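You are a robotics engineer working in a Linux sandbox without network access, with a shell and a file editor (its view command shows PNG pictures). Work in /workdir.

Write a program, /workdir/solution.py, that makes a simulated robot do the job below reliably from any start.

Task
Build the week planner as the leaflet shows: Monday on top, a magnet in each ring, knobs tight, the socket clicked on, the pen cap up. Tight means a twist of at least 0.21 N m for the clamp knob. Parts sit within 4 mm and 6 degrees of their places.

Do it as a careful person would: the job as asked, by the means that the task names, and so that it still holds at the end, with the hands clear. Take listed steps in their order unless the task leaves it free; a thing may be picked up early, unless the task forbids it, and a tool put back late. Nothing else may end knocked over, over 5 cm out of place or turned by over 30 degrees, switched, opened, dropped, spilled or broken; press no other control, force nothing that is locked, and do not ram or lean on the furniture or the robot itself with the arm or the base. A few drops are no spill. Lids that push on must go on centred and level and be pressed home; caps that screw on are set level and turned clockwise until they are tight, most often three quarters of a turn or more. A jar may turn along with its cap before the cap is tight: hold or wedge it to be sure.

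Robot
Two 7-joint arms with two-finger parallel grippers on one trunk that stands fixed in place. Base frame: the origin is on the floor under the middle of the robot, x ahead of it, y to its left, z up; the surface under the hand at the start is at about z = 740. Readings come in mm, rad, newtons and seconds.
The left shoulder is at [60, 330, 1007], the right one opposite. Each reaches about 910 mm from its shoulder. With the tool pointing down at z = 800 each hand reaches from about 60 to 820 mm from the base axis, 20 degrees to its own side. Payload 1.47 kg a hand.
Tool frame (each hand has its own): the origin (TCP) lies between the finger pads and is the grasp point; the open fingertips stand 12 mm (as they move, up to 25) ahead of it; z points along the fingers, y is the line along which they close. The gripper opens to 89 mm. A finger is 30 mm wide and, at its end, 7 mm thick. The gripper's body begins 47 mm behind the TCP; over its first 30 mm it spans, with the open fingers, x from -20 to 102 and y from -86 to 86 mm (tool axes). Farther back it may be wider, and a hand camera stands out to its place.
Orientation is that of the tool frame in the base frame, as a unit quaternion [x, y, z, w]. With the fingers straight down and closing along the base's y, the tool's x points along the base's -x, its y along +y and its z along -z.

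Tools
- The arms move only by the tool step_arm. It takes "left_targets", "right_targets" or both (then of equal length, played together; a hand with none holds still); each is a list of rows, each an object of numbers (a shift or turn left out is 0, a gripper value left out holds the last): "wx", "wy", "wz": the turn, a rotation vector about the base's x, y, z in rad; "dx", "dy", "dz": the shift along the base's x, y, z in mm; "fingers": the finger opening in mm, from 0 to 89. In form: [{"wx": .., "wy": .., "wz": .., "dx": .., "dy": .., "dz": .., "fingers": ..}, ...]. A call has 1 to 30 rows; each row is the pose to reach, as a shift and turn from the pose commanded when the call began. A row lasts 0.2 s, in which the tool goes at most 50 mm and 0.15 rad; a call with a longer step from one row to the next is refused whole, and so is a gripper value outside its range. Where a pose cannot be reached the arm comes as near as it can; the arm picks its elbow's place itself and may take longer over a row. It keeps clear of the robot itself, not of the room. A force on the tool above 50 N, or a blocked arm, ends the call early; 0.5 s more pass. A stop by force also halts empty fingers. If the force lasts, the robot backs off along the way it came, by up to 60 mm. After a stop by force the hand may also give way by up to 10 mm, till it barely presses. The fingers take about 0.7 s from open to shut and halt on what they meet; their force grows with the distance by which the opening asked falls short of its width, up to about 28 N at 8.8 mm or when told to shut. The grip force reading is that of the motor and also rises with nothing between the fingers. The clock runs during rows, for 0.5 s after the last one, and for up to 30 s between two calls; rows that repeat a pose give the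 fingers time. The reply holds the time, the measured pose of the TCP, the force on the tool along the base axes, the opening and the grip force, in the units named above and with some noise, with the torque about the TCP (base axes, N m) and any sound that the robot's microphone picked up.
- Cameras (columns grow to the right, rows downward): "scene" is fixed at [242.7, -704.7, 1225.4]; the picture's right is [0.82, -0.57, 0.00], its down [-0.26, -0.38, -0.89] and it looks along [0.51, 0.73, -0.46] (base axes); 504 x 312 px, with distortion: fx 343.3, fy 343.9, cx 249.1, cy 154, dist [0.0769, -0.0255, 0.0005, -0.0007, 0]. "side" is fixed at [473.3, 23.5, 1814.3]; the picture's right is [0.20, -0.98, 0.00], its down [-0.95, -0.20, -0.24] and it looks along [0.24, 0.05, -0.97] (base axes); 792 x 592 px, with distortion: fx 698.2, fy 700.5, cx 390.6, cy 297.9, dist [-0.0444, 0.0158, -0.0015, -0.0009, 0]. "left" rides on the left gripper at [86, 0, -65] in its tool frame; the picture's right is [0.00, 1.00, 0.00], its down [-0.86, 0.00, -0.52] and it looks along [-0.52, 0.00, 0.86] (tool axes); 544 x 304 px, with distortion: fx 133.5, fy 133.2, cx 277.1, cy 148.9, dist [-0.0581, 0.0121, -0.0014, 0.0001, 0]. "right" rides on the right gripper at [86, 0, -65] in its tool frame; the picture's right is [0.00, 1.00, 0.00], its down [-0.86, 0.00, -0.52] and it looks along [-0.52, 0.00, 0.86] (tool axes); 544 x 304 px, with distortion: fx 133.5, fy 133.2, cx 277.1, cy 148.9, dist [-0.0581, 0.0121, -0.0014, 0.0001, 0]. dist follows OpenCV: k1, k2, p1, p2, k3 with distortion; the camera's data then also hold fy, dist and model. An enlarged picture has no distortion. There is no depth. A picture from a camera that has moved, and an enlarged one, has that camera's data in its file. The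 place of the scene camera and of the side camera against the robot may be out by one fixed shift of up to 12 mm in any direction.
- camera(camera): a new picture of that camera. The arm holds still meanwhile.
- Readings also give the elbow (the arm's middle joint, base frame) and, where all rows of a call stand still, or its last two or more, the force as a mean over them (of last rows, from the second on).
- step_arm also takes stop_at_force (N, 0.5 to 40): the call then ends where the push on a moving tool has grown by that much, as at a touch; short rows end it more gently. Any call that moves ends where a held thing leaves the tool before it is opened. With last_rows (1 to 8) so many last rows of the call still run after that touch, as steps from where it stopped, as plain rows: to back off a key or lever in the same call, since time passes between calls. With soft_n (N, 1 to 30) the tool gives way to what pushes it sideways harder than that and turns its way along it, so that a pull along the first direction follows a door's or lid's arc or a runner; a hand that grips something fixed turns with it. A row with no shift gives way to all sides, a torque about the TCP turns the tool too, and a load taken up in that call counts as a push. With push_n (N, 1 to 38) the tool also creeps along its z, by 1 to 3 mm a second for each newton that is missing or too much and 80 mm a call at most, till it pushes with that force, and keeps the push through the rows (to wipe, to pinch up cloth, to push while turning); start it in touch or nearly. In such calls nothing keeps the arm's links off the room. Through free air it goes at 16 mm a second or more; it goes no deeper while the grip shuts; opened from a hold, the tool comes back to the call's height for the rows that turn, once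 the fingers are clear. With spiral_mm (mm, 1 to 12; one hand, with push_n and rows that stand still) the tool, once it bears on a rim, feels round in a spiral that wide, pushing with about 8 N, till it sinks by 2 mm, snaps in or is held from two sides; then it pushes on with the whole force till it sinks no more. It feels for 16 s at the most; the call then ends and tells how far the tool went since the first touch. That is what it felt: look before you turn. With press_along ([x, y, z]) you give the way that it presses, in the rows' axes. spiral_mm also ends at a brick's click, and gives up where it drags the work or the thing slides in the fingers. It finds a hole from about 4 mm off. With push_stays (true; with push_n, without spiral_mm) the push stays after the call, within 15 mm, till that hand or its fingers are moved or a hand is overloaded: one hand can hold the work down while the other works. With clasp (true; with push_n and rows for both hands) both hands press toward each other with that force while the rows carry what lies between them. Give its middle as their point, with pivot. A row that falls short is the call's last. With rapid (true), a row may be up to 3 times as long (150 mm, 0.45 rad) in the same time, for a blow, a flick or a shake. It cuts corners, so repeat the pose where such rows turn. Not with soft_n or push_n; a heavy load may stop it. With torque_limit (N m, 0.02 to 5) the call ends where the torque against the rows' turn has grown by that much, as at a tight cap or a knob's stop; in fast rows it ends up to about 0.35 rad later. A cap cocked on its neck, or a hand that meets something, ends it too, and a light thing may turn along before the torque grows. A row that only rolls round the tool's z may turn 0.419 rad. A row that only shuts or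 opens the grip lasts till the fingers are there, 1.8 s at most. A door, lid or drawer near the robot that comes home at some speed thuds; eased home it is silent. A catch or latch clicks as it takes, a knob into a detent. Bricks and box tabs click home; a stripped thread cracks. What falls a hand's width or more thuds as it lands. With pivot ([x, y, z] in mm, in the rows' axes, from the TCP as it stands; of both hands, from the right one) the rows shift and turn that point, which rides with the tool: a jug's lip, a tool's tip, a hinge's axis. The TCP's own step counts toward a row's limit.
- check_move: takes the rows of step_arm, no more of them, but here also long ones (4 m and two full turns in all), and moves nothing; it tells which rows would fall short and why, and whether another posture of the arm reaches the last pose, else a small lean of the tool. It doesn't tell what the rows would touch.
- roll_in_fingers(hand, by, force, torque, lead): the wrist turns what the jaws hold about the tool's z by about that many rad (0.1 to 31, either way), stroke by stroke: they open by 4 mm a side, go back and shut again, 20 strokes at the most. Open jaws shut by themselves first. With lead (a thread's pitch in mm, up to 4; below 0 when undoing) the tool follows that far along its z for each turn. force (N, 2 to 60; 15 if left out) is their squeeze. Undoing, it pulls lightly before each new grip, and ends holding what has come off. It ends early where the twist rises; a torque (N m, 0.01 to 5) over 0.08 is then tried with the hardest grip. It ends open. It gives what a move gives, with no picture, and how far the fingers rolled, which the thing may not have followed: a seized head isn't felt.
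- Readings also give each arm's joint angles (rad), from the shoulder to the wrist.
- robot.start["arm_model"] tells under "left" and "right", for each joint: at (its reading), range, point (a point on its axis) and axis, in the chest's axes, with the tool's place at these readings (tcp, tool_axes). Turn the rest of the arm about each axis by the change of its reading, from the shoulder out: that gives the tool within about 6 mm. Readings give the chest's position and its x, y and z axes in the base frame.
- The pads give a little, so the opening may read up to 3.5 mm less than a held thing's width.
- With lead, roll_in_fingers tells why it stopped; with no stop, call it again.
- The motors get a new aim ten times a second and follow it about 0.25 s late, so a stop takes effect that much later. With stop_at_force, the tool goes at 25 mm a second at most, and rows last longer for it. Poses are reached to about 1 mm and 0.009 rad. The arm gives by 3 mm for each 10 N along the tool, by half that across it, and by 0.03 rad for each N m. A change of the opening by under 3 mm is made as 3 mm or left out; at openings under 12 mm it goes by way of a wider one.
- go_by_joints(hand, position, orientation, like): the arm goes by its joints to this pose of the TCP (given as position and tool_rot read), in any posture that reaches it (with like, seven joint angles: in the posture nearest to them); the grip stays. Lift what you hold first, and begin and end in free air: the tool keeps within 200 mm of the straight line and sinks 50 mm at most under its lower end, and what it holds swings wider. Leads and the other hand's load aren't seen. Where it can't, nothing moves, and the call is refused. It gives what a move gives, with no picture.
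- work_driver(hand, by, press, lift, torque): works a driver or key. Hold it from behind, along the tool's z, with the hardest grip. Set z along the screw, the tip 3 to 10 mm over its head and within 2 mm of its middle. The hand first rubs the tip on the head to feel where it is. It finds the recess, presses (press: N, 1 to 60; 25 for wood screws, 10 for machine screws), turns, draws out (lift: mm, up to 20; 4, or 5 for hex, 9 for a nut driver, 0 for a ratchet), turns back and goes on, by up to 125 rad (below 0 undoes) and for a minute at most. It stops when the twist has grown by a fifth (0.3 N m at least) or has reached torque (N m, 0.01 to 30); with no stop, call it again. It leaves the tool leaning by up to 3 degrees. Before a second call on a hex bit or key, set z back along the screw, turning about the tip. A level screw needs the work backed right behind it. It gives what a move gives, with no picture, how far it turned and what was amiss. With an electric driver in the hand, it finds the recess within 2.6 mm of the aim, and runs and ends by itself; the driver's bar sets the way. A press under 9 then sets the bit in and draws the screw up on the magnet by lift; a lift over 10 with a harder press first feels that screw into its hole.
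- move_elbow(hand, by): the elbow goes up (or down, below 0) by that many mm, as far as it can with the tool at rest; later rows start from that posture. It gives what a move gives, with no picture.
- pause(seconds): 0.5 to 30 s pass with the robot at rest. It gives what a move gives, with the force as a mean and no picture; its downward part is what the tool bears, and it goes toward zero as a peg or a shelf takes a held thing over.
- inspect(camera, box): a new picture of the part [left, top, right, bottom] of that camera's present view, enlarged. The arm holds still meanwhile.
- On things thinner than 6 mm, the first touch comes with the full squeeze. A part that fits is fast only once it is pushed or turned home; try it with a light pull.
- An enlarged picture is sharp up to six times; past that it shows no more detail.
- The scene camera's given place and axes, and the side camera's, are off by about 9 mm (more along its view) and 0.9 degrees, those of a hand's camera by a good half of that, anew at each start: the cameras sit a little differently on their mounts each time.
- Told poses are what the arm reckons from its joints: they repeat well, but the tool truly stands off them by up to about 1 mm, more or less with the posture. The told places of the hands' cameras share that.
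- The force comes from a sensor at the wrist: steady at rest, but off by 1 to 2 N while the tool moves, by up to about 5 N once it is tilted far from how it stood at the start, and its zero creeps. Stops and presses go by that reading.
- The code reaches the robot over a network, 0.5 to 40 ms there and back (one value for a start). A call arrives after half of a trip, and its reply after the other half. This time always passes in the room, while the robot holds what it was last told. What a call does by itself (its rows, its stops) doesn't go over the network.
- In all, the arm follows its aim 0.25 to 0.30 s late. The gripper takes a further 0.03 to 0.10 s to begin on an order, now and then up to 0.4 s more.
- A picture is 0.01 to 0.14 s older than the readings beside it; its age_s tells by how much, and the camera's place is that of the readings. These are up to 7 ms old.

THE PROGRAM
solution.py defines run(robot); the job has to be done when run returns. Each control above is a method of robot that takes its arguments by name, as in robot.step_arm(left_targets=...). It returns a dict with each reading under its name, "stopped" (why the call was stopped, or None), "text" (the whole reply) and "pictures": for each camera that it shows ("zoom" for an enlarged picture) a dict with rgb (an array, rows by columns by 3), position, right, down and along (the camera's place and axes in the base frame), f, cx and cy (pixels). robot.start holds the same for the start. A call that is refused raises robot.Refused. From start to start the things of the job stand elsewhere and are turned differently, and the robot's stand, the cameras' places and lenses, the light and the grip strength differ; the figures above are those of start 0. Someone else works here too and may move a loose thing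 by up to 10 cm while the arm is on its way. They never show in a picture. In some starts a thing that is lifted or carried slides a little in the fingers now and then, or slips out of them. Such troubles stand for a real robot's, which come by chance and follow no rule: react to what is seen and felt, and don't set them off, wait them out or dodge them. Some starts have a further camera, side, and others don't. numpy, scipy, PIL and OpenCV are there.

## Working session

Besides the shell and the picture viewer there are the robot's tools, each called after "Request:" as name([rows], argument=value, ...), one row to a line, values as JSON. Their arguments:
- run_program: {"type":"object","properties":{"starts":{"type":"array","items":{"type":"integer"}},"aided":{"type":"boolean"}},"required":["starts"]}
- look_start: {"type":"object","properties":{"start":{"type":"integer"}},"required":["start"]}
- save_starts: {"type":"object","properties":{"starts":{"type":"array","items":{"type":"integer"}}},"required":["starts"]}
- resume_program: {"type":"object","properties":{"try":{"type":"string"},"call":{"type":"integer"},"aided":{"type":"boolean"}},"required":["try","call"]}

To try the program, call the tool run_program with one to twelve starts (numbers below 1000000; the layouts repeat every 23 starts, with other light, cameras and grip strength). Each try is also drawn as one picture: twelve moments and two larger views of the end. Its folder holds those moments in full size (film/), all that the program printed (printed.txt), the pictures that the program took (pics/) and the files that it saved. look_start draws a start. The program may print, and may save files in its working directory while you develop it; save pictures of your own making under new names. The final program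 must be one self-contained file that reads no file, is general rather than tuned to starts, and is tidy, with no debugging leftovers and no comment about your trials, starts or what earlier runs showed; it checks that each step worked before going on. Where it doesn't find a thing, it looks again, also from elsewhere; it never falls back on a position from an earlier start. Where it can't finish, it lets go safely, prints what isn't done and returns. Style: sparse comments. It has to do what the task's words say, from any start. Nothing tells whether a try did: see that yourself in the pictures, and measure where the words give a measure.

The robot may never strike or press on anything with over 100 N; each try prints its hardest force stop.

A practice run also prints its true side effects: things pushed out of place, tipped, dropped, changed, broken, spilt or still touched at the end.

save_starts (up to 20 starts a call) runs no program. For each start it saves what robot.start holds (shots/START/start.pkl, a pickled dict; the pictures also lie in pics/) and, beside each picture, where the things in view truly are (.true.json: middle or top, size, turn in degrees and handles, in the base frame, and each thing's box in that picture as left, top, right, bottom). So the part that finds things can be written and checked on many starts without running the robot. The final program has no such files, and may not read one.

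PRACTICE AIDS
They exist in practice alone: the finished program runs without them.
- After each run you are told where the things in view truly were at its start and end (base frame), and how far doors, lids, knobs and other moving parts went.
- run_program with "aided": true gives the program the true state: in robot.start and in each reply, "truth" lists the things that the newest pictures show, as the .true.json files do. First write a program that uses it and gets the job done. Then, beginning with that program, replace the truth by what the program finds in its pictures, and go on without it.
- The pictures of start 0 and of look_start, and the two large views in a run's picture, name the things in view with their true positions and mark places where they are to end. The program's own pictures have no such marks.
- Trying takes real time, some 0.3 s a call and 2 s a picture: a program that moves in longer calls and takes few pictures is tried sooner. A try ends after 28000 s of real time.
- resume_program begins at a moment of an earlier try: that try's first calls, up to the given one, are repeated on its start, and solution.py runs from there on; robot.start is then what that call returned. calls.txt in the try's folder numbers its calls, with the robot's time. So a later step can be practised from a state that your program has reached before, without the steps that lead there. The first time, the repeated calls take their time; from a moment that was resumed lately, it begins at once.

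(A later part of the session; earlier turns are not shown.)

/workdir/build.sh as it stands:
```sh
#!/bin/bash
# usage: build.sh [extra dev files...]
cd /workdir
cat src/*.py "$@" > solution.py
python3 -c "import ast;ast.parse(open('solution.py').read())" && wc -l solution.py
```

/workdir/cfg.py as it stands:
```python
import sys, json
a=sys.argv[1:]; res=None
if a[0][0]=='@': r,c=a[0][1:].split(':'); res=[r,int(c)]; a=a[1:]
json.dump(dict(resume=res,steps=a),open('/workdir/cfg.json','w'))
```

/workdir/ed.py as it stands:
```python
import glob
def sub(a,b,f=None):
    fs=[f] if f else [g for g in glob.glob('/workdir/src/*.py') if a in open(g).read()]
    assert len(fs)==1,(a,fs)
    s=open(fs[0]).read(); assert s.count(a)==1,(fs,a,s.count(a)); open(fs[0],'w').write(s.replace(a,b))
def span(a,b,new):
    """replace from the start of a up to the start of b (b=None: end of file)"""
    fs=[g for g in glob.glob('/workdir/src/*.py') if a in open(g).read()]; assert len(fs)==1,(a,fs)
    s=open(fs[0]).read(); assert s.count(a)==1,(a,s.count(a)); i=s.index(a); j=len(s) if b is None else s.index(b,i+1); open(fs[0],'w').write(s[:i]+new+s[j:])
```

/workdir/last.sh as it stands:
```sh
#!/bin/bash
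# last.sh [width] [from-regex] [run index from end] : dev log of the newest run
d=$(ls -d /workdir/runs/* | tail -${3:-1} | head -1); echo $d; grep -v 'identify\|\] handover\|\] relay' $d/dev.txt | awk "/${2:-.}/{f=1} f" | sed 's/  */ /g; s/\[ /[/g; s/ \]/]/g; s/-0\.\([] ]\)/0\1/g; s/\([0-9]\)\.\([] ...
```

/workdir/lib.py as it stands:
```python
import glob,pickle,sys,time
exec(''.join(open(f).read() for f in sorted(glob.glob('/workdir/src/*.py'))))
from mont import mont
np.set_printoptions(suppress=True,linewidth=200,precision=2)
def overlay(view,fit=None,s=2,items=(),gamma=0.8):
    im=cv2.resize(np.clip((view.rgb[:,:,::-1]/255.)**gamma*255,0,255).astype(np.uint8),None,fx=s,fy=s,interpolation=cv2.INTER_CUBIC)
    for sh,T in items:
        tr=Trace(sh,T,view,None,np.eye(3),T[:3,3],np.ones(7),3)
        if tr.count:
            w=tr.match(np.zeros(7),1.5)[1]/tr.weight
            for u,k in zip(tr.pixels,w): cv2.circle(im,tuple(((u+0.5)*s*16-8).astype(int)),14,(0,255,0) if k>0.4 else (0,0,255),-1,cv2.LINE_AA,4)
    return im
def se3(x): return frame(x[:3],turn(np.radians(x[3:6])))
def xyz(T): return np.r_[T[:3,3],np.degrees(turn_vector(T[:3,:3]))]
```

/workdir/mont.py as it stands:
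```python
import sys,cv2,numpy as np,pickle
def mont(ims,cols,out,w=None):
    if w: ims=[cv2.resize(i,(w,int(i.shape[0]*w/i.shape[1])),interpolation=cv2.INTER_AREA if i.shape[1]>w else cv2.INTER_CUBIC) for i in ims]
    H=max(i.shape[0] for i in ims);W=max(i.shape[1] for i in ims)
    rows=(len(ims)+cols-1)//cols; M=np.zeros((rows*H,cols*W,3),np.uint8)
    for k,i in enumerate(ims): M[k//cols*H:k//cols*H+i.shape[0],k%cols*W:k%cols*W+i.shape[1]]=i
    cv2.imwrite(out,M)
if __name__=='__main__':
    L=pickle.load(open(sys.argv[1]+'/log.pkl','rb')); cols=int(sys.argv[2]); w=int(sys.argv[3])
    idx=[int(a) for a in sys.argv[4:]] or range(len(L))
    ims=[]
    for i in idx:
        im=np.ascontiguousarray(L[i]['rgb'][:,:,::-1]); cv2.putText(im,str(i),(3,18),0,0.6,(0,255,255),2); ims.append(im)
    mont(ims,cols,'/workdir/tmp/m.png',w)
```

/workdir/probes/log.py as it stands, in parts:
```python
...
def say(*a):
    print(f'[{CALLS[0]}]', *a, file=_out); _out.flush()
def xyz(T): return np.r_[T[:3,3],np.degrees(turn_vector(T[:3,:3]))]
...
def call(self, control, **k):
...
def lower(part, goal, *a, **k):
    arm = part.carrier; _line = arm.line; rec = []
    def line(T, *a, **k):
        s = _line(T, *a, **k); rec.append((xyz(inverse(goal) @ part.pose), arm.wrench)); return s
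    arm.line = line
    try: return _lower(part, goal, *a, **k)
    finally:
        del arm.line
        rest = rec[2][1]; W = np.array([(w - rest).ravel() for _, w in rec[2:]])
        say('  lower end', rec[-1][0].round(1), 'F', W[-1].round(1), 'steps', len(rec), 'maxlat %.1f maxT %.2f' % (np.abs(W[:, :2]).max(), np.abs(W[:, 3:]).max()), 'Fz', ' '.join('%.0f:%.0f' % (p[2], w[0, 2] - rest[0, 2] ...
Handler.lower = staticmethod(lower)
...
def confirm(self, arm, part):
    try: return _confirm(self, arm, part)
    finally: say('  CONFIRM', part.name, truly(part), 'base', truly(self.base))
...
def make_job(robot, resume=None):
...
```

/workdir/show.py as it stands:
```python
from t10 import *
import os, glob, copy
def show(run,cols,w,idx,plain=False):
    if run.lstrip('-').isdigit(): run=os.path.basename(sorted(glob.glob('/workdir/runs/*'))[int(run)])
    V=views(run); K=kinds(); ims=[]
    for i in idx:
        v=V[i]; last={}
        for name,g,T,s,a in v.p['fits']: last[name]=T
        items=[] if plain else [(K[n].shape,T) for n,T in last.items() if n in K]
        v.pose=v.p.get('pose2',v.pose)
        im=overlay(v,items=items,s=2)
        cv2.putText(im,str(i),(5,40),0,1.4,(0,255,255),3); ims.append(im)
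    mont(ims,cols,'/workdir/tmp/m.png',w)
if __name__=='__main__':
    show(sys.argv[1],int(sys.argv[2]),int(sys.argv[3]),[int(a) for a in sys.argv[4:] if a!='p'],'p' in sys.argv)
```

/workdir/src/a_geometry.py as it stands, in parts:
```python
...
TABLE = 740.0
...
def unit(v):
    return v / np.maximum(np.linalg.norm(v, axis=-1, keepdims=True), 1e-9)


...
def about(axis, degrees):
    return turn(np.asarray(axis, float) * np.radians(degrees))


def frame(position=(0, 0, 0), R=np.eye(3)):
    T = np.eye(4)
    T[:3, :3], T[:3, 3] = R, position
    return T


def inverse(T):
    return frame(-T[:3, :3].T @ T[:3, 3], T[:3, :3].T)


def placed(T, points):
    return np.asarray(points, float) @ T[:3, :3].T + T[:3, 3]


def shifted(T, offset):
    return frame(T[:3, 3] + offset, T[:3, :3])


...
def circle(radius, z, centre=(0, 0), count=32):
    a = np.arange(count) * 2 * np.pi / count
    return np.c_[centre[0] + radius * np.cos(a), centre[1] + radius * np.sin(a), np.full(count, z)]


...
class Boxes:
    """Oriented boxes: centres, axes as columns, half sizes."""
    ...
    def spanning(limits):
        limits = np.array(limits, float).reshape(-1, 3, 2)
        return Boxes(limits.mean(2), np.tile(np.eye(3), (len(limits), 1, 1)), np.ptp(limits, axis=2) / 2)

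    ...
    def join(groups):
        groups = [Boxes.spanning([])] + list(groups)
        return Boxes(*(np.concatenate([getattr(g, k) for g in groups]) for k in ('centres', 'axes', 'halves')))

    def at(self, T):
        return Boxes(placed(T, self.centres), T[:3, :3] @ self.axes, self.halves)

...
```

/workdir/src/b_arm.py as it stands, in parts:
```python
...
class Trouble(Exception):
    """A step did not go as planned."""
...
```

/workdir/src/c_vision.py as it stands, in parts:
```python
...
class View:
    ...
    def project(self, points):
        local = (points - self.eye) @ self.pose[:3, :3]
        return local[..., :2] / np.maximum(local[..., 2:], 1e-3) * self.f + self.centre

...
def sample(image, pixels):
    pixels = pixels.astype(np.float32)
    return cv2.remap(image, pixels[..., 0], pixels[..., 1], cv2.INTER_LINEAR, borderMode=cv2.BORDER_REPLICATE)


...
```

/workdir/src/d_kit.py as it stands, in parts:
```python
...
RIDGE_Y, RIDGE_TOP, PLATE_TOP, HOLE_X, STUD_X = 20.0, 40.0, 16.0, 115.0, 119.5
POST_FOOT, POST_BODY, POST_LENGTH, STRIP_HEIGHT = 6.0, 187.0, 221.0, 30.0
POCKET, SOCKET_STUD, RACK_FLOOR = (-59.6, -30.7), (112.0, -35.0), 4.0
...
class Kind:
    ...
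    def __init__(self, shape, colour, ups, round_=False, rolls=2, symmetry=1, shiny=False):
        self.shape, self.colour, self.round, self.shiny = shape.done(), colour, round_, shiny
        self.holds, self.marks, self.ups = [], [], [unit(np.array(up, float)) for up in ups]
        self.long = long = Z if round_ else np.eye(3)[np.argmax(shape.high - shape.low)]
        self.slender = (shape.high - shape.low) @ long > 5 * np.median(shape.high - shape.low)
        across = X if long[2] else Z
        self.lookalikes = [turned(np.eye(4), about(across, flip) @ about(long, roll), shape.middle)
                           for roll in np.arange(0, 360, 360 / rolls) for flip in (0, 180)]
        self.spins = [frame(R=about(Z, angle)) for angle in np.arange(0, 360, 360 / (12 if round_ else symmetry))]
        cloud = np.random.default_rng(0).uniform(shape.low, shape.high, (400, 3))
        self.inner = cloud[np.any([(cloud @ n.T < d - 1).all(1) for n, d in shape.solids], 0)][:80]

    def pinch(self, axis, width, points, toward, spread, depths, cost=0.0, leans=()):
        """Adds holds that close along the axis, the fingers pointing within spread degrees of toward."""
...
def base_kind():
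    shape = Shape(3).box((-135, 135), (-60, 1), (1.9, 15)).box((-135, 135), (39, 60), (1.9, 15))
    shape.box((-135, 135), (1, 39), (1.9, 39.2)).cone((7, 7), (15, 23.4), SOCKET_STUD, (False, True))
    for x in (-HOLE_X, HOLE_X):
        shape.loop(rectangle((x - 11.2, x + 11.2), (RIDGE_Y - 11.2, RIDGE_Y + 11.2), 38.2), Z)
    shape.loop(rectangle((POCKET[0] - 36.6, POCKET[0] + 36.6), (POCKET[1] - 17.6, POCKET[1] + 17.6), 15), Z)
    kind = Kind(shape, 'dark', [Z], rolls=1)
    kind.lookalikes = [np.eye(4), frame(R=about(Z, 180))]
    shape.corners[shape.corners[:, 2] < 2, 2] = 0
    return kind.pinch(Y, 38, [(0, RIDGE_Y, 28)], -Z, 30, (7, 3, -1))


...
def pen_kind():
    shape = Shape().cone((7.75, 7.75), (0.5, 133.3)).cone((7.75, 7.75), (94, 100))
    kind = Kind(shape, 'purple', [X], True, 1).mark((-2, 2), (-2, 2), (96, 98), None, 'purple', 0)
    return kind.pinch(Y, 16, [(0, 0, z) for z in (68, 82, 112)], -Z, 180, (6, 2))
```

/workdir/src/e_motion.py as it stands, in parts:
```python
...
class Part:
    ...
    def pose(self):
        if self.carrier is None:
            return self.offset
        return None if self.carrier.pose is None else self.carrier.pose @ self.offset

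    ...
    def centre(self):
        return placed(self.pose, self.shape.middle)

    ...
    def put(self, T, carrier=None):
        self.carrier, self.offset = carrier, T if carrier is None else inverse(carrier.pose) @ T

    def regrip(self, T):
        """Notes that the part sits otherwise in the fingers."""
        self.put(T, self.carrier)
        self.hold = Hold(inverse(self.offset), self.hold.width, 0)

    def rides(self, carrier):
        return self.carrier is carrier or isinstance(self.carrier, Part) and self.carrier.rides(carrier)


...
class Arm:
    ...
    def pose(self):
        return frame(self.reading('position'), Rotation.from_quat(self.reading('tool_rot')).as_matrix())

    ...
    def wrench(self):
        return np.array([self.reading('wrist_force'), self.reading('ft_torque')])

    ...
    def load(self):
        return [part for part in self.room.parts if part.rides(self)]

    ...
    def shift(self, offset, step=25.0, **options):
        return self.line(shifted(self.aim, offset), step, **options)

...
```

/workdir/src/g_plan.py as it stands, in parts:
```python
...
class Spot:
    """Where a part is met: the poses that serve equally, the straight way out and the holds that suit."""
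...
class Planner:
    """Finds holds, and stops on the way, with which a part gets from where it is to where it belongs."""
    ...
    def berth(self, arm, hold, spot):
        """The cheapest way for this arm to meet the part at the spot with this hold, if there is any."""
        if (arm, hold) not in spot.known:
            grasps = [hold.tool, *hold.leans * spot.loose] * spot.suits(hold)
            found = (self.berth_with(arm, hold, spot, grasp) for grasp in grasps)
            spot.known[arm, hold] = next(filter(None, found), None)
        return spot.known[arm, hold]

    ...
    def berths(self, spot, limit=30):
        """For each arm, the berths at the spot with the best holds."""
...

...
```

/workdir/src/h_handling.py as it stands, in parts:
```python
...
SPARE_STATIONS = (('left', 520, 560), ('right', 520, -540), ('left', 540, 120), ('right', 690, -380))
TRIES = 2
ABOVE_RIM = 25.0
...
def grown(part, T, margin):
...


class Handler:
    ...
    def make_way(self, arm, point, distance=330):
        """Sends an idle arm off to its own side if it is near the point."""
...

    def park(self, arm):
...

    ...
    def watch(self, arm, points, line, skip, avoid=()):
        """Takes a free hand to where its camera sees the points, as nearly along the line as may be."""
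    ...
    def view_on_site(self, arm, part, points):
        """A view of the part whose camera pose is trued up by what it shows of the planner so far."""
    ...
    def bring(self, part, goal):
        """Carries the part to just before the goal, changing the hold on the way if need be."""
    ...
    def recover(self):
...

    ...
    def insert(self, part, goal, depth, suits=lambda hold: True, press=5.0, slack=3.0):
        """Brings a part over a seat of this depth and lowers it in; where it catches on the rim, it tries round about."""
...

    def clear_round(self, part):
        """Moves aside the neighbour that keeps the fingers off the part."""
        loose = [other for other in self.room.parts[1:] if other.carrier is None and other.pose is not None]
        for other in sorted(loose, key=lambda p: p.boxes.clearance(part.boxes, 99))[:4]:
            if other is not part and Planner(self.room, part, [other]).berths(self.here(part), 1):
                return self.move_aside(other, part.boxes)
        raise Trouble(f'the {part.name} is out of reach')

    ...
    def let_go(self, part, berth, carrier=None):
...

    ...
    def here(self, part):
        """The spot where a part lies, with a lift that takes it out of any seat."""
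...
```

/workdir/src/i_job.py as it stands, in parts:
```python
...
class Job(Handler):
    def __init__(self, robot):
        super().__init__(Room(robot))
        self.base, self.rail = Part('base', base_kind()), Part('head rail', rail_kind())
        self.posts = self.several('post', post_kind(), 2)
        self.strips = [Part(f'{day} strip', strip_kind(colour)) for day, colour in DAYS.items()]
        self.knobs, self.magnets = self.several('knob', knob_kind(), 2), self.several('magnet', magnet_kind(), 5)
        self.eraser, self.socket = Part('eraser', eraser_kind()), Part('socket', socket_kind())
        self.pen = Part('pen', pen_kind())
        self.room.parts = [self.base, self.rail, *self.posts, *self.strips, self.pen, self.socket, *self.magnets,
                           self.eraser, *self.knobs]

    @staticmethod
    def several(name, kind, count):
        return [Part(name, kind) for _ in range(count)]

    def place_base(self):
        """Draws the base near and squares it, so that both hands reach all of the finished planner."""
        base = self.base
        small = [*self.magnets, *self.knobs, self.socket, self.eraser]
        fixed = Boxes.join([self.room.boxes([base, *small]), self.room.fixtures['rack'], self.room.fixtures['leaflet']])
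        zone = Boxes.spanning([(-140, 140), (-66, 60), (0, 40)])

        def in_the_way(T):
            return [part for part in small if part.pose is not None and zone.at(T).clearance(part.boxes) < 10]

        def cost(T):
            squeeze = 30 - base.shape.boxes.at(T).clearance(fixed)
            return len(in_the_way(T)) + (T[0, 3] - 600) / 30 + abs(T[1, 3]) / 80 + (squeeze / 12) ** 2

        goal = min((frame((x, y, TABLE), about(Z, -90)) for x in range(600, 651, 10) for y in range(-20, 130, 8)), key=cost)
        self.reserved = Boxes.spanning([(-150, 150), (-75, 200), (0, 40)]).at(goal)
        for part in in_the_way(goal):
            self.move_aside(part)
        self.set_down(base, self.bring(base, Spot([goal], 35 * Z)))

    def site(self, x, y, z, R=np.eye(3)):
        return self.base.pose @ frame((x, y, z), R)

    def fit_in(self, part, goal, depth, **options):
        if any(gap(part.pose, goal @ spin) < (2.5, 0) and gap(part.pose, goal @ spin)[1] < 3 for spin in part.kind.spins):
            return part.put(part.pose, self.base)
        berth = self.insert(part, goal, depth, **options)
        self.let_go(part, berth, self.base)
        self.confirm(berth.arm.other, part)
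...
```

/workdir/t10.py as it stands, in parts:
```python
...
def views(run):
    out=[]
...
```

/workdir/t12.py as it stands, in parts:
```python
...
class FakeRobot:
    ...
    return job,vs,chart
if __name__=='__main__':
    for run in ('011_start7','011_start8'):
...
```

```bash
cd /workdir && ./last.sh 250 'CHECKPOINT base' | grep -v ' see \| site \| held \|TAKE post' | sed 's/base true.*//' | head -70
```

```text
/workdir/runs/025_start0
[140] CHECKPOINT base 140 t 158.7 real 116
[186] lined True true[-0.3 0.1 0.8] y90 t3 
[209] lower end [0.1 -0.3 0.2 0 -0.1 0] F [-0.2 0 5.8 0.1 0 0] steps 23 maxlat 0.6 maxT 0.09 Fz 0:2 0:4 0:6
[212] CONFIRM post true[-0.1 -0.1 0.4] y90 t0 
[239] lined True true[-0.2 -0.2 0.5] y-90 t0 
[261] lower end [0.4 0.5 0.2 0.1 0 -0.1] F [-1.2 -0.6 5.3 0 0.1 0] steps 22 maxlat 1.2 maxT 0.07 Fz 0:3 0:5
[264] CONFIRM post true[0.1 -0.1 0.4] y-90 t0 
[264] TAKE Friday strip left c4.0 h[-30 0 40] o14 [715 385 784] z[0 0 -1] x[0 -1 0] -> [641 66 819] z[0 0 -1] x[0 -1 0]
[287] lined True true[-0.3 0 1] y-90 t0 
[323] lower end [0.4 0.1 -0.4 0.1 0 -0.2] F [-1.4 0.7 5.8 0.1 0.1 0] steps 36 maxlat 1.4 maxT 0.08 Fz -0:2 -0:4 -0:6
[326] CONFIRM Friday strip true[0.1 -1.1 0.7] y-90 t0 
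[326] TAKE Thursday strip left c3.1 h[-4 0 40] o26 [536 374 779] z[-0.01 -0.26 -0.97] x[0 -1 0.3] -> [641 40 849] z[0 -0.26 -0.97] x[0 -1 0.3]
[354] lined True true[-0.5 -0.7 1.2] y-90 t0 
[387] lower end [0.5 0.2 -0.8 0.1 0 0.1] F [0.2 -0.7 5.4 0.3 0 0.1] steps 33 maxlat 0.7 maxT 0.31 Fz -1:3 -1:4 -1:5
[390] CONFIRM Thursday strip true[0 -1.1 0.7] y-90 t0 
[390] TAKE Wednesday strip left c4.8 h[-30 0 40] o14 [754 396 784] z[0 0 -1] x[0.1 -1 0] -> [641 66 879] z[0 0 -1] x[0 -1 0]
[413] lined True true[-0.5 -0.6 1.8] y-90 t0 
[443] lower end [-0.2 0.9 -0.7 0.1 -0.1 0.1] F [-0.8 0.6 5.4 0 0 0] steps 30 maxlat 0.8 maxT 0.04 Fz -0:2 -0:4 -1:5
[446] CONFIRM Wednesday strip true[0 -0.1 0.7] y-90 t0 
[446] TAKE Tuesday strip left c3.4 h[-30 0 40] o26 [601 375 787] z[0 0 -1] x[0.3 -1 0] -> [641 66 909] z[0 0 -1] x[0 -1 0]
[469] lined True true[-1 -0.2 0.9] y-90 t1 
[496] lower end [-0.3 0.7 -0.3 0.1 0 0.2] F [-0.4 0.6 5.5 0.1 0 0] steps 27 maxlat 0.6 maxT 0.07 Fz -0:2 -0:3 -0:4 -0:6
[499] CONFIRM Tuesday strip true[0 -0.1 0.7] y-90 t0 
[499] TAKE Monday strip left c3.8 h[-15 0 40] o19 [665 385 784] z[0 0 -1] x[0 -1 0] -> [641 51 939] z[0 0 -1] x[0 -1 0]
[522] lined True true[-0.1 -0.7 1.6] y-90 t0 
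[546] lower end [0.2 0.4 -0.7 0.2 0 -0.1] F [-0.5 0.3 5.3 0.1 0 0] steps 24 maxlat 0.5 maxT 0.08 Fz -1:2 -1:4 -1:5
[549] CONFIRM Monday strip true[-0.1 -0.1 0.7] y-90 t0 
[549] TAKE head rail right c4.9 h[6 0 33] o42 [650 -275 773] z[0.26 -0.01 -0.97] x[1 -0.1 0.3] -> [641 30 965] z[0 0.26 -0.97] x[0 1 0.3]
[560] TROUBLE something is in the way of the head rail
[573] found 90 95 0.7 head [729 -297 750]
[573] TAKE head rail right c4.6 h[6 0 33] o42 [723 -297 772] z[0.26 -0.01 -0.97] x[1 0 0.3] -> [641 30 965] z[0 0.26 -0.97] x[0 1 0.3]
[585] TROUBLE the right arm was stopped on its way
[585] CRASH | self.fit_in(self.rail, self.site(0, RIDGE_Y, POST_FOOT + POST_BODY), POST_LENGTH - POST_BODY) | File "solution.py", line 1690, in fit_in | berth = self.insert(part, goal, depth, **options) | File "solution.py", line 1554, in insert | be
```

```bash
cd /workdir && ./last.sh 250 'CONFIRM Monday' | cut -c1-250; python3 show.py -1 2 640 89 96 97 98 2>&1 | tail -1;  python3 - <<'E'
from lib import *
a=cv2.imread('/workdir/tmp/m.png'); import glob
f=cv2.imread('/workdir/runs/025_start0/film.png'); print(f.shape, glob.glob('/workdir/runs/025_start0/*'))
E
```

```text
/workdir/runs/025_start0
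[549] CONFIRM Monday strip true[-0.1 -0.1 0.7] y-90 t0 base true[0.1 -0.1 0.7] y-90 t0
[549] TAKE head rail right c4.9 h[6 0 33] o42 [650 -275 773] z[0.26 -0.01 -0.97] x[1 -0.1 0.3] -> [641 30 965] z[0 0.26 -0.97] x[0 1 0.3]
[557] see rail [89] q 0.67 n 208 mm 0.00 d [-0.12 -0.8 -0.6] [0 -0.01 -0.26]
[560] TROUBLE something is in the way of the head rail
[573] found 90 95 0.7 head [729 -297 750]
[573] TAKE head rail right c4.6 h[6 0 33] o42 [723 -297 772] z[0.26 -0.01 -0.97] x[1 0 0.3] -> [641 30 965] z[0 0.26 -0.97] x[0 1 0.3]
[578] see rail [96] q 0.67 n 209 mm 0.00 d [-0.13 -0.34 0.02] [0 0.01 -0.23]
[582] see rail [97] q 0.55 n 134 mm 0.28 d [0.59 0.03 0.24] [0 -0.29 0]
[584] see rail [98] q 0.67 n 147 mm 0.19 d [-0.12 0.19 0.09] [0.05 0.08 -0.1]
[584] see rail [98] q 0.72 n 144 mm 0.18 d [-0.28 0.19 0.41] [0.05 0.12 -0.1]
[584] see rail [98] q 0.62 n 152 mm 0.16 d [-1.69 0.08 -0.18] [0.01 0.05 -0.01]
[584] held 22.0 true[-0.4 0.5 0.1] y-1 t0
[585] ~ go_by_joints heard: thud | stopped (right hand): the held thing left the tool; the commanded pose is now the measured one
[585] TROUBLE the right arm was stopped on its way
[585] CRASH | self.fit_in(self.rail, self.site(0, RIDGE_Y, POST_FOOT + POST_BODY), POST_LENGTH - POST_BODY) | File "solution.py", line 1690, in fit_in | berth = self.insert(part, goal, depth, **options) | File "solution.py", line 1554, in insert | be
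(1000, 1280, 3) ['/workdir/runs/025_start0/film', '/workdir/runs/025_start0/dev.txt', '/workdir/runs/025_start0/calls.txt', '/workdir/runs/025_start0/solution.py', '/workdir/runs/025_start0/ck_140.pkl', '/workdir/runs/025_start0/printed.txt', '/workdir/runs/025_start0/pics', '/workdir/runs/025_start0/log.pkl', '/workdir/runs/025_start0/film.png']
```

View /workdir/tmp/m.png

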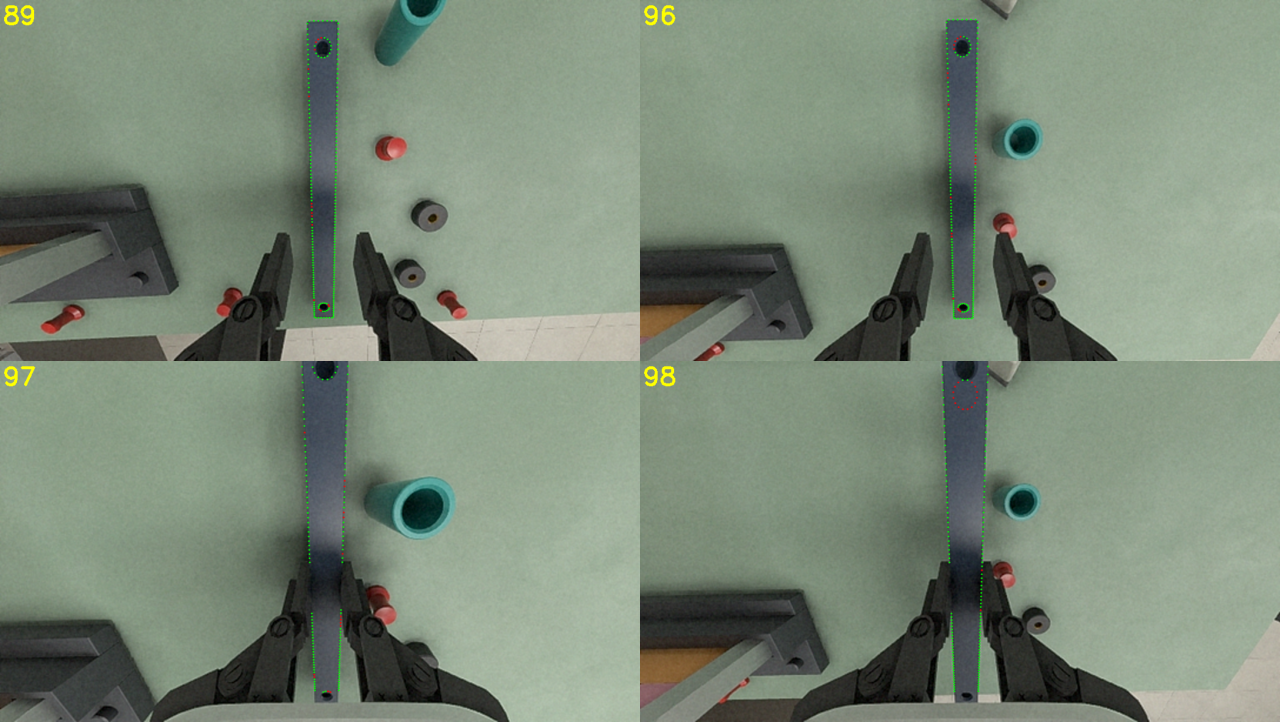

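```bash
cd /workdir && cat > /tmp/e.py <<'E'
from ed import *
span('''    @staticmethod
    def lower''','''    def clear_round''','''    @staticmethod
    def lower(part, goal, depth, press):
        """Moves a held part to its seat in small steps, giving way sideways, till it bears; tells what is left to go."""
        arm, tool, up = part.carrier, goal @ inverse(part.offset), goal[:3, 2]
        arm.line(shifted(tool, (depth + ABOVE_RIM) * up), 10)
        arm.line(shifted(tool, (depth + 4) * up), 5, stop_at_force=5)
        arm.shift(0 * up)
        rest, height, nudges = arm.wrench, depth + 3, 0
        while height > -6:
            stopped = arm.line(shifted(tool, height * up), 4, stop_at_force=press + 3)
            force, torque = arm.wrench - rest
            push, reached = force @ up, (part.pose - goal)[:3, 3] @ up
            side = force - push * up
            if reached > 4.5 and (stopped or push > 3.5 or abs(torque @ tool[:3, 1]) > 0.25 and push > 1.2):
                if np.linalg.norm(side) < 0.5 or nudges == 4:
                    break
                tool, height, nudges = shifted(tool, 0.8 * unit(side)), reached - 0.3, nudges + 1
            elif stopped or push > press:
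                break
            else:
                tool = shifted(tool, 0.2 * (side - np.clip(side, -0.6, 0.6)))
                height -= 1 if height > depth - 6 or height < 4.5 else min(height - 4, 10)
        return (part.pose - goal)[:3, 3] @ up

''')
sub("TRIES = 2","TRIES = 6")
s=open('/workdir/src/i_job.py').read()
s+='''
    def find_rings(self):
        """Looks at the planner from the front for where the rings are printed."""
        arm, faces = self.room.left, [placed(strip.pose, strip.kind.inner[:20]) for strip in self.strips]
        self.make_way(arm.other, self.base.centre)
        self.watch(arm, np.vstack(faces), self.base.pose[:3, 1], self.strips)
        view = self.view_on_site(arm, None, np.vstack([grown(strip, strip.pose, 15) for strip in self.strips]))
        places = np.arange(-85, 85, 0.5)
        for level, strip in enumerate(self.strips):
            def light(radius):
                ring = circle(radius, 0)[:, [0, 2, 1]] + [0, -3, STRIP_HEIGHT / 2]
                points = placed(strip.pose, ring + np.outer(places, X)[:, None])
                return sample(view.image, view.project(points)).sum(2)

            contrast = np.percentile(np.minimum(light(10), light(14)) / light(12), 25, axis=1)
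            if contrast.max() < 1.05:
                raise Trouble(f'the ring on the {strip.name} is not to be seen')
            self.rings[level] = strip.pose @ frame((places[contrast.argmax()], -3, STRIP_HEIGHT / 2), about(X, 90))
            say('ring', places[contrast.argmax()], contrast.max(), np.median(contrast))

    def stick_magnet(self, level):
        goal = self.rings[level]
        magnet = min((m for m in self.magnets if not m.rides(self.base)), key=lambda m: np.linalg.norm(m.centre - goal[:3, 3]))
        berth = self.bring(magnet, Spot([goal @ spin for spin in magnet.kind.spins], 35 * goal[:3, 2]))
        arm = berth.arm
        view = self.view_on_site(arm, magnet, placed(goal, circle(60, 0)))
        magnet.regrip(view.pose @ inverse(arm.pose @ arm.mount) @ magnet.pose)
        if self.lower(magnet, berth.pose, 0, 1.2) > 4:
            raise Trouble('something keeps the magnet off its ring')
        self.let_go(magnet, berth, self.base)
        self.confirm(arm, magnet)
'''
s=s.replace("        self.room.parts = [self.base,","        self.rings = {}\n        self.room.parts = [self.base,")
open('/workdir/src/i_job.py','w').write(s)
E
python3 /tmp/e.py; python3 - <<'E'
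s=open('/workdir/probes/log.py').read()
s=s.replace("(p[2], w[0, 2] - rest[0, 2]) for p, w in rec[3:] if w[0, 2] - rest[0, 2] > 1)","(p[2], (w[0] - rest[0]) @ goal[:3, 2]) for p, w in rec[3:] if abs((w[0] - rest[0]) @ goal[:3, 2]) > 1)")
open('/workdir/probes/log.py','w').write(s)
E
cat > probes/p17.py <<'E'
import json
def main(robot):
    cfg = json.load(open('/workdir/cfg.json'))
    job = make_job(robot, cfg.get('resume')); N = int(os.getcwd().split('start')[-1])
    for line in cfg['steps']:
        try: exec(line, dict(globals(), job=job, N=N))
        except Exception:
            say('CRASH', ' | '.join(l.strip() for l in traceback.format_exc().split('\n') if '~~' not in l and '^^' not in l)[-400:]); job.recover()
def knob_test(job, side):
    knob = min((k for k in job.knobs if not k.rides(job.base)), key=lambda k: k.centre[0])
    goal = job.site(side * STUD_X, RIDGE_Y, 213)
    berth = job.insert(knob, goal, 14, suits=lambda hold: hold.tool[2, 2] < -0.999, slack=20)
    job.park(berth.arm.other)
    arm = berth.arm
    for i in range(4):
        r = job.room.call('roll_in_fingers', hand=arm.hand, by=10, torque=0.3, lead=1.25)
        say(xyz(inverse(goal) @ arm.pose), arm.wrench.ravel(), arm.width, arm.joints)
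    arm.aim = arm.pose; job.let_go(knob, berth, job.base); job.confirm(arm, knob)
def socket_test(job):
    goal = job.site(*SOCKET_STUD, 16)
    berth = job.insert(job.socket, goal, 8, slack=9); arm = berth.arm; rest = arm.wrench
    for i in range(25):
        arm.shift(-0.8 * Z); F = arm.wrench - rest
        say('press', xyz(inverse(berth.pose) @ job.socket.pose).round(1), F.ravel().round(1))
        if F[0, 2] > 33: break
    arm.shift((F[0, 2] * 0.25) * Z)
    job.let_go(job.socket, berth, job.base); job.confirm(arm.other, job.socket)
E
python3 cfg.py "job.start(); job.attempt(job.place_base); checkpoint(job,'base')" "for s in (1,-1): job.attempt(job.stand_post, s)" "for l in range(5): job.attempt(job.slide_strip, l)" "job.attempt(job.lay_rail); checkpoint(job,'rail')" "knob_test(job, 1)" "job.find_rings()" "for l in (4,3,2,1,0): job.stick_magnet(l)" "job.fit_in(job.eraser, job.site(*POCKET, 8), 8, slack=7)" "socket_test(job)" "job.fit_in(job.pen, job.site(*SOCKET_STUD, 26), 38, slack=15)" ; ./build.sh probes/log.py probes/p17.py
```

```text
1912 solution.py
```

Request:
run_program(starts=[2], aided=true)

```text
start 2: the program ran to its end; ended at 694 s after 670 calls; force stops 0; side effects: none; picture: runs/026_start2/film.png
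truly, at the start (base frame, mm): planner base middle [751.0, 15.0, 760.0], turned -97.0 degrees; grooved post middle [712.0, -163.0, 751.0], turned -94.0 degrees; grooved post middle [682.0, -213.0, 751.0], turned -92.0 degrees; head rail middle [696.0, -277.0, 750.0], turned 0.0 degrees; day strip middle [717.0, 368.0, 759.0], turned -90.0 degrees; pin magnet middle [630.0, 192.0, 751.0], turned -118.0 degrees; day strip middle [551.0, 309.0, 755.0], turned -90.0 degrees; pin magnet middle [526.0, 140.0, 751.0], turned -86.0 degrees; day strip middle [775.0, 346.0, 755.0], turned -91.0 degrees; pin magnet middle [570.0, 105.0, 751.0], turned -118.0 degrees; day strip middle [644.0, 355.0, 759.0], turned -90.0 degrees; pin magnet middle [619.0, -29.0, 751.0], turned -99.0 degrees; day strip middle [667.0, 373.0, 759.0], turned -90.0 degrees; pin magnet middle [648.0, 44.0, 751.0], turned -84.0 degrees; planner pen middle [825.0, 320.0, 751.0], turned -180.0 degrees; mini eraser middle [788.0, -344.0, 753.0], turned -16.0 degrees
truly, at the end (base frame, mm): planner base middle [751.0, 15.0, 760.0], turned -97.0 degrees; grooved post middle [758.0, -102.0, 856.0], turned 83.0 degrees; grooved post middle [785.0, 127.0, 856.0], turned -97.0 degrees; head rail middle [771.0, 12.0, 944.0], turned -97.0 degrees; day strip middle [717.0, 368.0, 759.0], turned -90.0 degrees; pin magnet middle [630.0, 192.0, 751.0], turned -118.0 degrees; day strip middle [551.0, 309.0, 755.0], turned -90.0 degrees; pin magnet middle [526.0, 140.0, 751.0], turned -86.0 degrees; day strip middle [775.0, 346.0, 755.0], turned -91.0 degrees; pin magnet middle [521.0, -299.0, 752.0], turned -28.0 degrees; day strip middle [644.0, 355.0, 759.0], turned -90.0 degrees; pin magnet middle [521.0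, -239.0, 752.0], turned -71.0 degrees; day strip middle [667.0, 373.0, 759.0], turned -90.0 degrees; pin magnet middle [521.0, -179.0, 752.0], turned -144.0 degrees; planner pen middle [825.0, 320.0, 751.0], turned -180.0 degrees; mini eraser middle [728.0, 79.0, 761.0], turned 83.0 degrees
```

```bash
cd /workdir; ./last.sh 150 | grep 'TROUBLE\|~\|CHECKP' | awk '/CHECKPOINT rail/{exit} 1'; ./last.sh 300 'CONFIRM Monday' | grep -v ' see \| site \| held \|TAKE post' | sed 's/base true.*//' | head -90
```

```text
[94] TROUBLE the base is out of reach
[107] TROUBLE the base is out of reach
[123] TROUBLE the base is out of reach
[139] TROUBLE the base is out of reach
[155] TROUBLE the base is out of reach
[171] TROUBLE the base is out of reach
[308] TROUBLE there is no way to bring the Friday strip to its place
[327] TROUBLE there is no way to bring the Friday strip to its place
[343] TROUBLE there is no way to bring the Friday strip to its place
[359] TROUBLE there is no way to bring the Friday strip to its place
[375] TROUBLE there is no way to bring the Friday strip to its place
[391] TROUBLE there is no way to bring the Friday strip to its place
/workdir/runs/026_start2
```

```bash
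cd /workdir && ./last.sh 260 '^.391' | grep -v ' see \| site \| held \|TAKE post\|found' | sed 's/base true.*//' | head -50; cat > t20.py <<'E'
from t12 import *
import json
def truth(n): return json.load(open(glob.glob(f'/workdir/shots/{n}/pics/*side.true.json')[0]))['things']
import glob
if __name__=='__main__':
  for n in range(23):
    job=Job(FakeRobot(n)); t=[t for t in truth(n) if 'base' in t['name']][0]
    job.room.fixtures.pop('rack'); job.room.fixtures['leaflet']=Boxes.spanning([(900,1200),(-400,400),(740,1000)])
    job.base.put(frame((*t['centre'][:2],TABLE),about(Z,t['yaw'])))
    out=[]
    for pts,spread in (([0],30),([0,-35,35],45)):
        k=base_kind(); k.holds=[]; k.pinch(Y,38,[(x,RIDGE_Y,28) for x in pts],-Z,spread,(7,3,-1)); job.base.kind=k
        out.append(len(Planner(job.room,job.base).berths(job.here(job.base),3)))
    print(n,t['centre'][:2],t['yaw'],out,end=' | ')
E
python3 t20.py
```

```text
/workdir/runs/026_start2
[391] TROUBLE there is no way to bring the Friday strip to its place
[391] CRASH , POST_FOOT + POST_BODY - height) | File "solution.py", line 1692, in fit_in | berth = self.insert(part, goal, depth, **options) | File "solution.py", line 1554, in insert | berth = self.bring(part, spot) | File "solution.py", line 1519, in bring |
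[407] TAKE head rail right c3.4 h[30 0 28] o42 [666 -278 767] z[0 0 -1] x[1 0 0] -> [615 -23 917] z[0.43 0.69 -0.58] x[-0.9 0.4 -0.3]
[423] TAKE head rail left c4.9 h[-35 17 10] o40 [565 23 903] z[0.2 -0.7 -0.68] x[0.9 -0.2 0.4] -> [750 -20 943] z[0.99 0.14 0] x[-0.1 1 0]
[447] lined True true[0.3 0.5 0.9] y-97 t0 
[470] lower end [-0.3 -0.5 0.9 -0.3 0 0] F [0.1 -0.4 5.4 -0.1 0 0] steps 23 maxlat 0.6 maxT 0.09 Fz 1:1 1:4 1:4 1:5
[473] CONFIRM head rail true[-0.1 0.2 1.5] y-97 t0 
[473] CHECKPOINT rail 473 t 494.8 real 387
[473] CRASH , spot) | File "solution.py", line 1501, in bring | legs = planner.direct(start, goal) | File "solution.py", line 1204, in direct | if end.suits(hold) and self.berth(arm, hold, first) and self.berth(arm, hold, second): | File "solution.py", line 11
[499] TROUBLE the ring on the Friday strip is not to be seen
[499] CRASH Traceback (most recent call last): | File "solution.py", line 1891, in main | try: exec(line, dict(globals(), job=job, N=N)) | File "<string>", line 1, in <module> | File "solution.py", line 1722, in find_rings | raise Trouble(f'the ring on the {st
[514] CRASH Traceback (most recent call last): | File "solution.py", line 1891, in main | try: exec(line, dict(globals(), job=job, N=N)) | File "<string>", line 1, in <module> | File "solution.py", line 1727, in stick_magnet | goal = self.rings[level] | KeyErr
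[530] TAKE eraser right c3.6 h[-4 0 29] o53 [784 -344 769] z[0.25 -0.07 -0.97] x[0.9 -0.3 0.3] -> [616 -480 769] z[0.26 0 -0.97] x[1 0 0.3]
[549] TAKE eraser right c5.2 h[0 10 35] o89 [619 -470 773] z[0 -0.5 -0.87] x[0 0.9 -0.5] -> [718 78 783] z[0.5 -0.06 -0.87] x[-0.9 0.1 -0.5]
[570] lined True true[-1.9 1 -1.4] y83 t0 
[586] lower end [0.9 -2.1 2.5 -0.2 0 0.1] F [-1.4 -1.7 6.7 -0.2 0.1 -0.1] steps 16 maxlat 3.2 maxT 0.23 Fz 10:2 10:3 5:1 4:2 3:1 3:2 3:4 3:5 3:7
[589] CONFIRM eraser true[0.1 1 0.6] y83 t0 
[589] TAKE socket right c2.8 h[4 0 48] o46 [714 -353 788] z[0.22 -0.13 -0.97] x[-0.8 0.5 -0.3] -> [699 -92 803] z[0.26 -0.03 -0.97] x[-1 0.1 -0.3]
[610] lined True 
[623] lower end [0 0.1 7.3 0 0.3 0.2] F [0.2 0.4 3.5 0.1 0 0] steps 13 maxlat 1.6 maxT 0.16 Fz 8:1 8:2 7:3 7:4 8:2 7:4
[624] press [0 0.2 6.9 0.1 0.2 0.2] [-0.8 -0.4 1.4 0 0 0]
[625] press [-0.1 0.1 6.9 0.1 0.2 0.2] [-0.9 -0.6 1.9 0 0.1 0]
[626] press [-0.2 0.3 6.6 0.1 0.2 0.2] [-1.6 -0.9 3 0 0 0]
[627] press [-0.2 0.2 6.3 0.1 0.2 0.2] [-2.3 -1.3 4.4 -0.1 0.1 0]
[628] press [-0.2 0.2 6.3 0.1 0.2 0.2] [-2.4 -1.4 4.5 -0.1 0.1 0]
[629] press [-0.2 0.3 6.3 0.2 0.2 0.2] [-3.2 -1.7 6.1 -0.1 0.2 0]
[630] press [-0.2 0.3 6.1 0.2 0.2 0.2] [-3.8 -1.9 7.3 -0.2 0.2 0]
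[631] press [-0.2 0.3 6.1 0.2 0.2 0.2] [-3.7 -2.1 7.2 -0.1 0.2 0]
[632] press [-0.1 0.2 5.8 0.2 0.2 0.2] [-4.5 -2.5 8.8 -0.1 0.2 0]
[633] press [-0.1 0.2 5.6 0.2 0.2 0.2] [-5.2 -2.7 10.2 -0.2 0.2 0]
[634] press [-0.1 0.2 5.6 0.2 0.2 0.2] [-5.1 -3 10 -0.1 0.2 0]
[635] press [-0.1 0.2 5.5 0.1 0.4 0.2] [-4.9 -2.1 10.8 -0.2 0.2 0]
[636] press [-0.4 0.2 5.3 0.2 0.4 0.2] [-5.8 -3 12.5 -0.2 0.3 0]
[637] press [-0.7 0 5.5 0.1 0.4 0.1] [-5.7 -2.5 13.4 -0.2 0.3 0]
[638] press [-0.6 0 5.4 0 0 0.1] [-5.6 -2.5 13.3 -0.2 0.3 0]
[639] press [-0.8 -0.1 5.4 0 0.2 0.1] [-5.1 -2.9 14.6 -0.2 0.3 0]
[640] press [-0.9 -0.1 5.3 0 0.2 0.1] [-5.6 -3.2 15.6 -0.2 0.2 0]
[641] press [-1.1 0.1 3.9 0 0.2 0] [-5.7 -3.4 15.4 -0.2 0.2 0]
[642] press [-1.1 0.1 3.9 0 0.2 0] [-5.6 -3.4 15.6 -0.2 0.2 0]
[643] press [-1.3 0.1 3.8 0 0.2 0] [-6.2 -3.8 17 -0.2 0.3 0]
[644] press [-1.9 -0.1 3.8 0 0.3 0] [-6.1 -3.7 18 -0.2 0.3 0]
[645] press [-2.1 -0.1 3.7 0 0.3 0] [-6 -3.8 17.8 -0.2 0.2 0]
[646] press [-2.4 -0.1 3.5 0.1 0.5 -0.2] [-5.8 -4.3 19.1 -0.2 0.2 0]
[647] press [-2.6 -0.1 3.3 0.1 0.5 -0.2] [-5.8 -4.3 19 -0.2 0.2 0]
[648] press [-3.3 -0.3 2.9 0 0.6 -0.2] [-5.9 -4.2 19.8 -0.3 0.2 0]
[652] CONFIRM socket 
[652] TROUBLE the pen is out of reach
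[652] CRASH , in <module> | File "solution.py", line 1692, in fit_in | berth = self.insert(part, goal, depth, **options) | File "solution.py", line 1554, in insert | berth = self.bring(part, spot) | File "solution.py", line 1510, in bring | self.clear_round(pa
0 [698.0, 77.0] -81.0 [3, 3] | 1 [703.0, 21.0] -62.0 [3, 3] | 2 [751.0, 15.0] -97.0 [0, 3] | 3 [717.0, 73.0] -92.0 [3, 6] | 4 [733.0, 80.0] -95.0 [3, 6] | 5 [692.0, 45.0] -93.0 [6, 6] | 6 [715.0, 41.0] -112.0 [3, 3] | 7 [699.0, 53.0] -115.0 [3, 3] | 8 [712.0, 63.0] -103.0 [3, 3] | 9 [791.0, 38.0] -88.0 [0, 0] | 10 [765.0, 61.0] -98.0 [0, 0] | 11 [700.0, 74.0] -112.0 [6, 6] | 12 [715.0, 46.0] -82.0 [3, 3] | 13 [715.0, 34.0] -76.0 [3, 3] | 14 [748.0, 31.0] -105.0 [3, 3] | 15 [692.0, 75.0] -79.0 [3, 3] | 16 [721.0, 75.0] -76.0 [3, 3] | 17 [749.0, 69.0] -94.0 [0, 0] | 18 [692.0, 52.0] -85.0 [6, 6] | 19 [769.0, 75.0] -70.0 [3, 3] | 20 [701.0, 28.0] -93.0 [6, 6] | 21 [748.0, 59.0] -62.0 [3, 3] | 22 [706.0, 70.0] -102.0 [6, 6] | 
```

```bash
cd /workdir && ./last.sh 200 '^.589' | grep ' see \| site ' | head; python3 - <<'E'
from t10 import *
import glob
V=views('026_start2'); n=len(V); print(n)
idx=[i for i,v in enumerate(V) if 610<=v.p['call']<=652]
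ims=[cv2.resize(V[i].rgb[:,:,::-1],None,fx=1.2,fy=1.2) for i in idx]
W=views('020_start1'); ims.append(cv2.resize(W[46].rgb[:,:,::-1],None,fx=1.2,fy=1.2)); ims.append(cv2.resize(W[48].rgb[:150,130:390,::-1],None,fx=2.4,fy=2.4))
mont(ims,2,'tmp/m.png',650)
E
```

```text
[589] site 156 q 0.79 n 307 d [-1.52 -1.42 -0.13] [0.13 0.22 -0.14] eye [699 243 944]
[589] see eraser [156] q 0.65 n 92 mm 0.00 d [-0.13 -0.89 -2.03] [-0.53 0.91 -0.3]
[595] see socket [157] q 0.55 n 139 mm 0.30 d [0.21 -0.48 0.12] [0.01 -0.03 -1]
[599] see socket [158] q 0.33 n 99 mm 0.30 d [0.82 -0.58 -1.17] [-0.11 -0.19 -0.01]
[601] see socket [159] q 0.40 n 100 mm 0.30 d [0.3 -0.17 -0.13] [-0.11 -0.08 0]
[601] see socket [159] q 0.46 n 100 mm 0.30 d [1.27 -0.75 -0.51] [-0.36 -0.53 0]
[605] see socket [160] q 0.37 n 99 mm 0.30 d [0.48 0.04 -0.11] [0.04 -0.19 0]
[605] see socket [160] q 0.44 n 99 mm 0.30 d [0.96 -0.06 -0.22] [-0.06 -0.77 0]
[610] site 161 q 0.78 n 477 d [-0.83 -1.11 -0.79] [-0.03 0.09 -0.24] eye [543 38 902]
[610] see socket [161] q 0.68 n 72 mm 0.30 d [-1 0.26 -0.9] [-0.02 -0.84 0]
169
```

View /workdir/tmp/m.png

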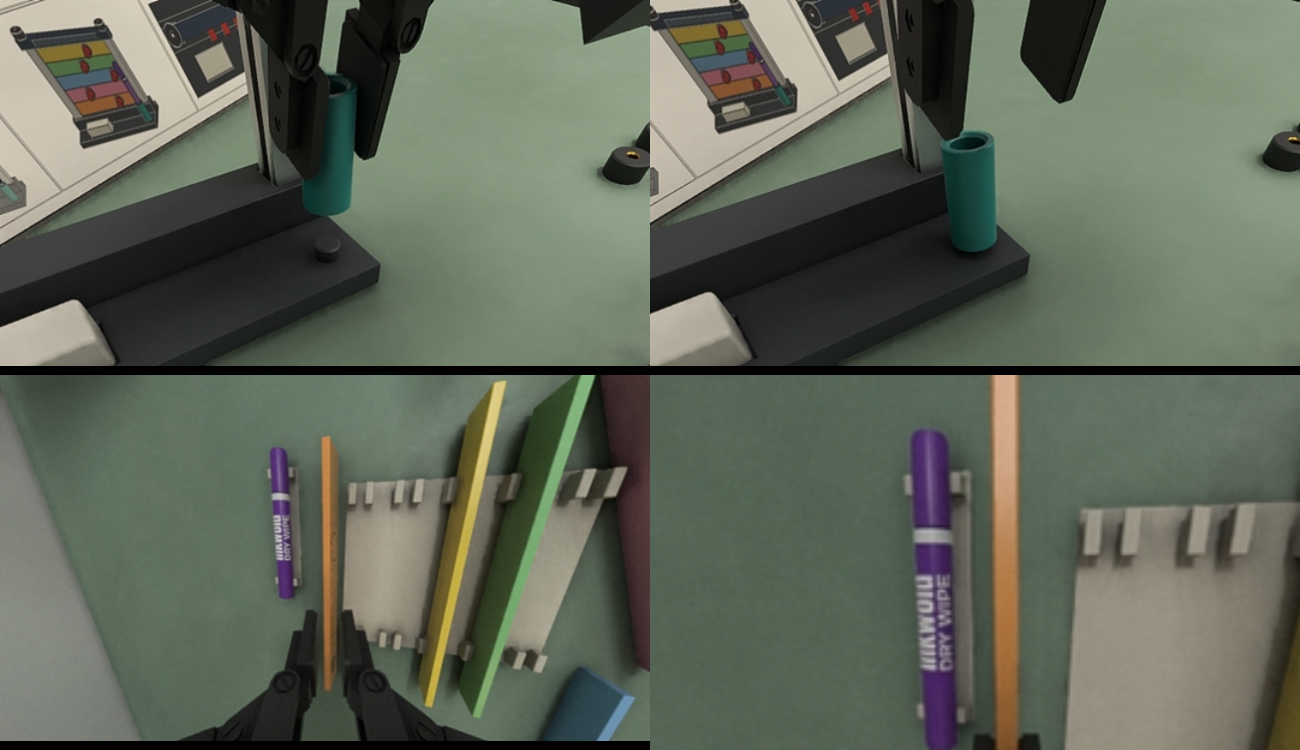

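```bash
cd /workdir && cat > /tmp/e.py <<'E'
from ed import *
sub("[(0, RIDGE_Y, 28)], -Z, 30, (7, 3, -1))","[(x, RIDGE_Y, 28) for x in (-30, 0, 30)], -Z, 45, (7, 3, -1), 0, (10, 20))")
sub("(12 if round_ else symmetry)","(24 if round_ else symmetry)")
sub("for z in (68, 82, 112)], -Z, 180, (6, 2))","for z in (67, 82)], -Z, 180, (4, 1))")
sub("grasps = [hold.tool, *hold.leans * spot.loose] * spot.suits(hold)","grasps = [hold.tool, *hold.leans * spot.loose] if spot.suits(hold) else []")
E
python3 /tmp/e.py; sed -i 's/for pts,spread in .*/for _ in [0]:/; /k=base_kind/d; s/for n in range(23)/for n in (2,9,10,17)/' t20.py; python3 t20.py; python3 - <<'E'
s=open('/workdir/probes/p17.py').read()
i=s.index('def socket_test')
s=s[:i]+'''def socket_test(job):
    goal = job.site(*SOCKET_STUD, 16)
    berth = job.insert(job.socket, goal, 8, slack=9); arm = berth.arm; rest = arm.wrench
    for n in (15, 38):
        r = job.room.call('step_arm', **{arm.hand + '_targets': [{}] * 10}, push_n=n, spiral_mm=3, press_along=[0, 0, -1])
        say('press', xyz(inverse(berth.pose) @ job.socket.pose).round(1), (arm.wrench - rest).ravel().round(1))
        arm.aim = arm.pose
    job.let_go(job.socket, berth, job.base); job.confirm(arm.other, job.socket)
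def ghost(job):
    job.room.fixtures['ghost'] = Boxes.spanning([(-110, 110), (17, 23), (40, 190)]).at(job.base.pose)
'''
open('/workdir/probes/p17.py','w').write(s)
E
python3 cfg.py "job.start(); job.attempt(job.place_base); checkpoint(job,'base')" "for s in (1,-1): job.attempt(job.stand_post, s)" "job.attempt(job.lay_rail); checkpoint(job,'rail'); ghost(job)" "knob_test(job, 1)" "socket_test(job)" "job.fit_in(job.pen, job.site(*SOCKET_STUD, 26), 38, slack=15)" ; ./build.sh probes/log.py probes/p17.py
```

```text
2 [751.0, 15.0] -97.0 [6] | 9 [791.0, 38.0] -88.0 [6] | 10 [765.0, 61.0] -98.0 [6] | 17 [749.0, 69.0] -94.0 [6] | 1913 solution.py
```

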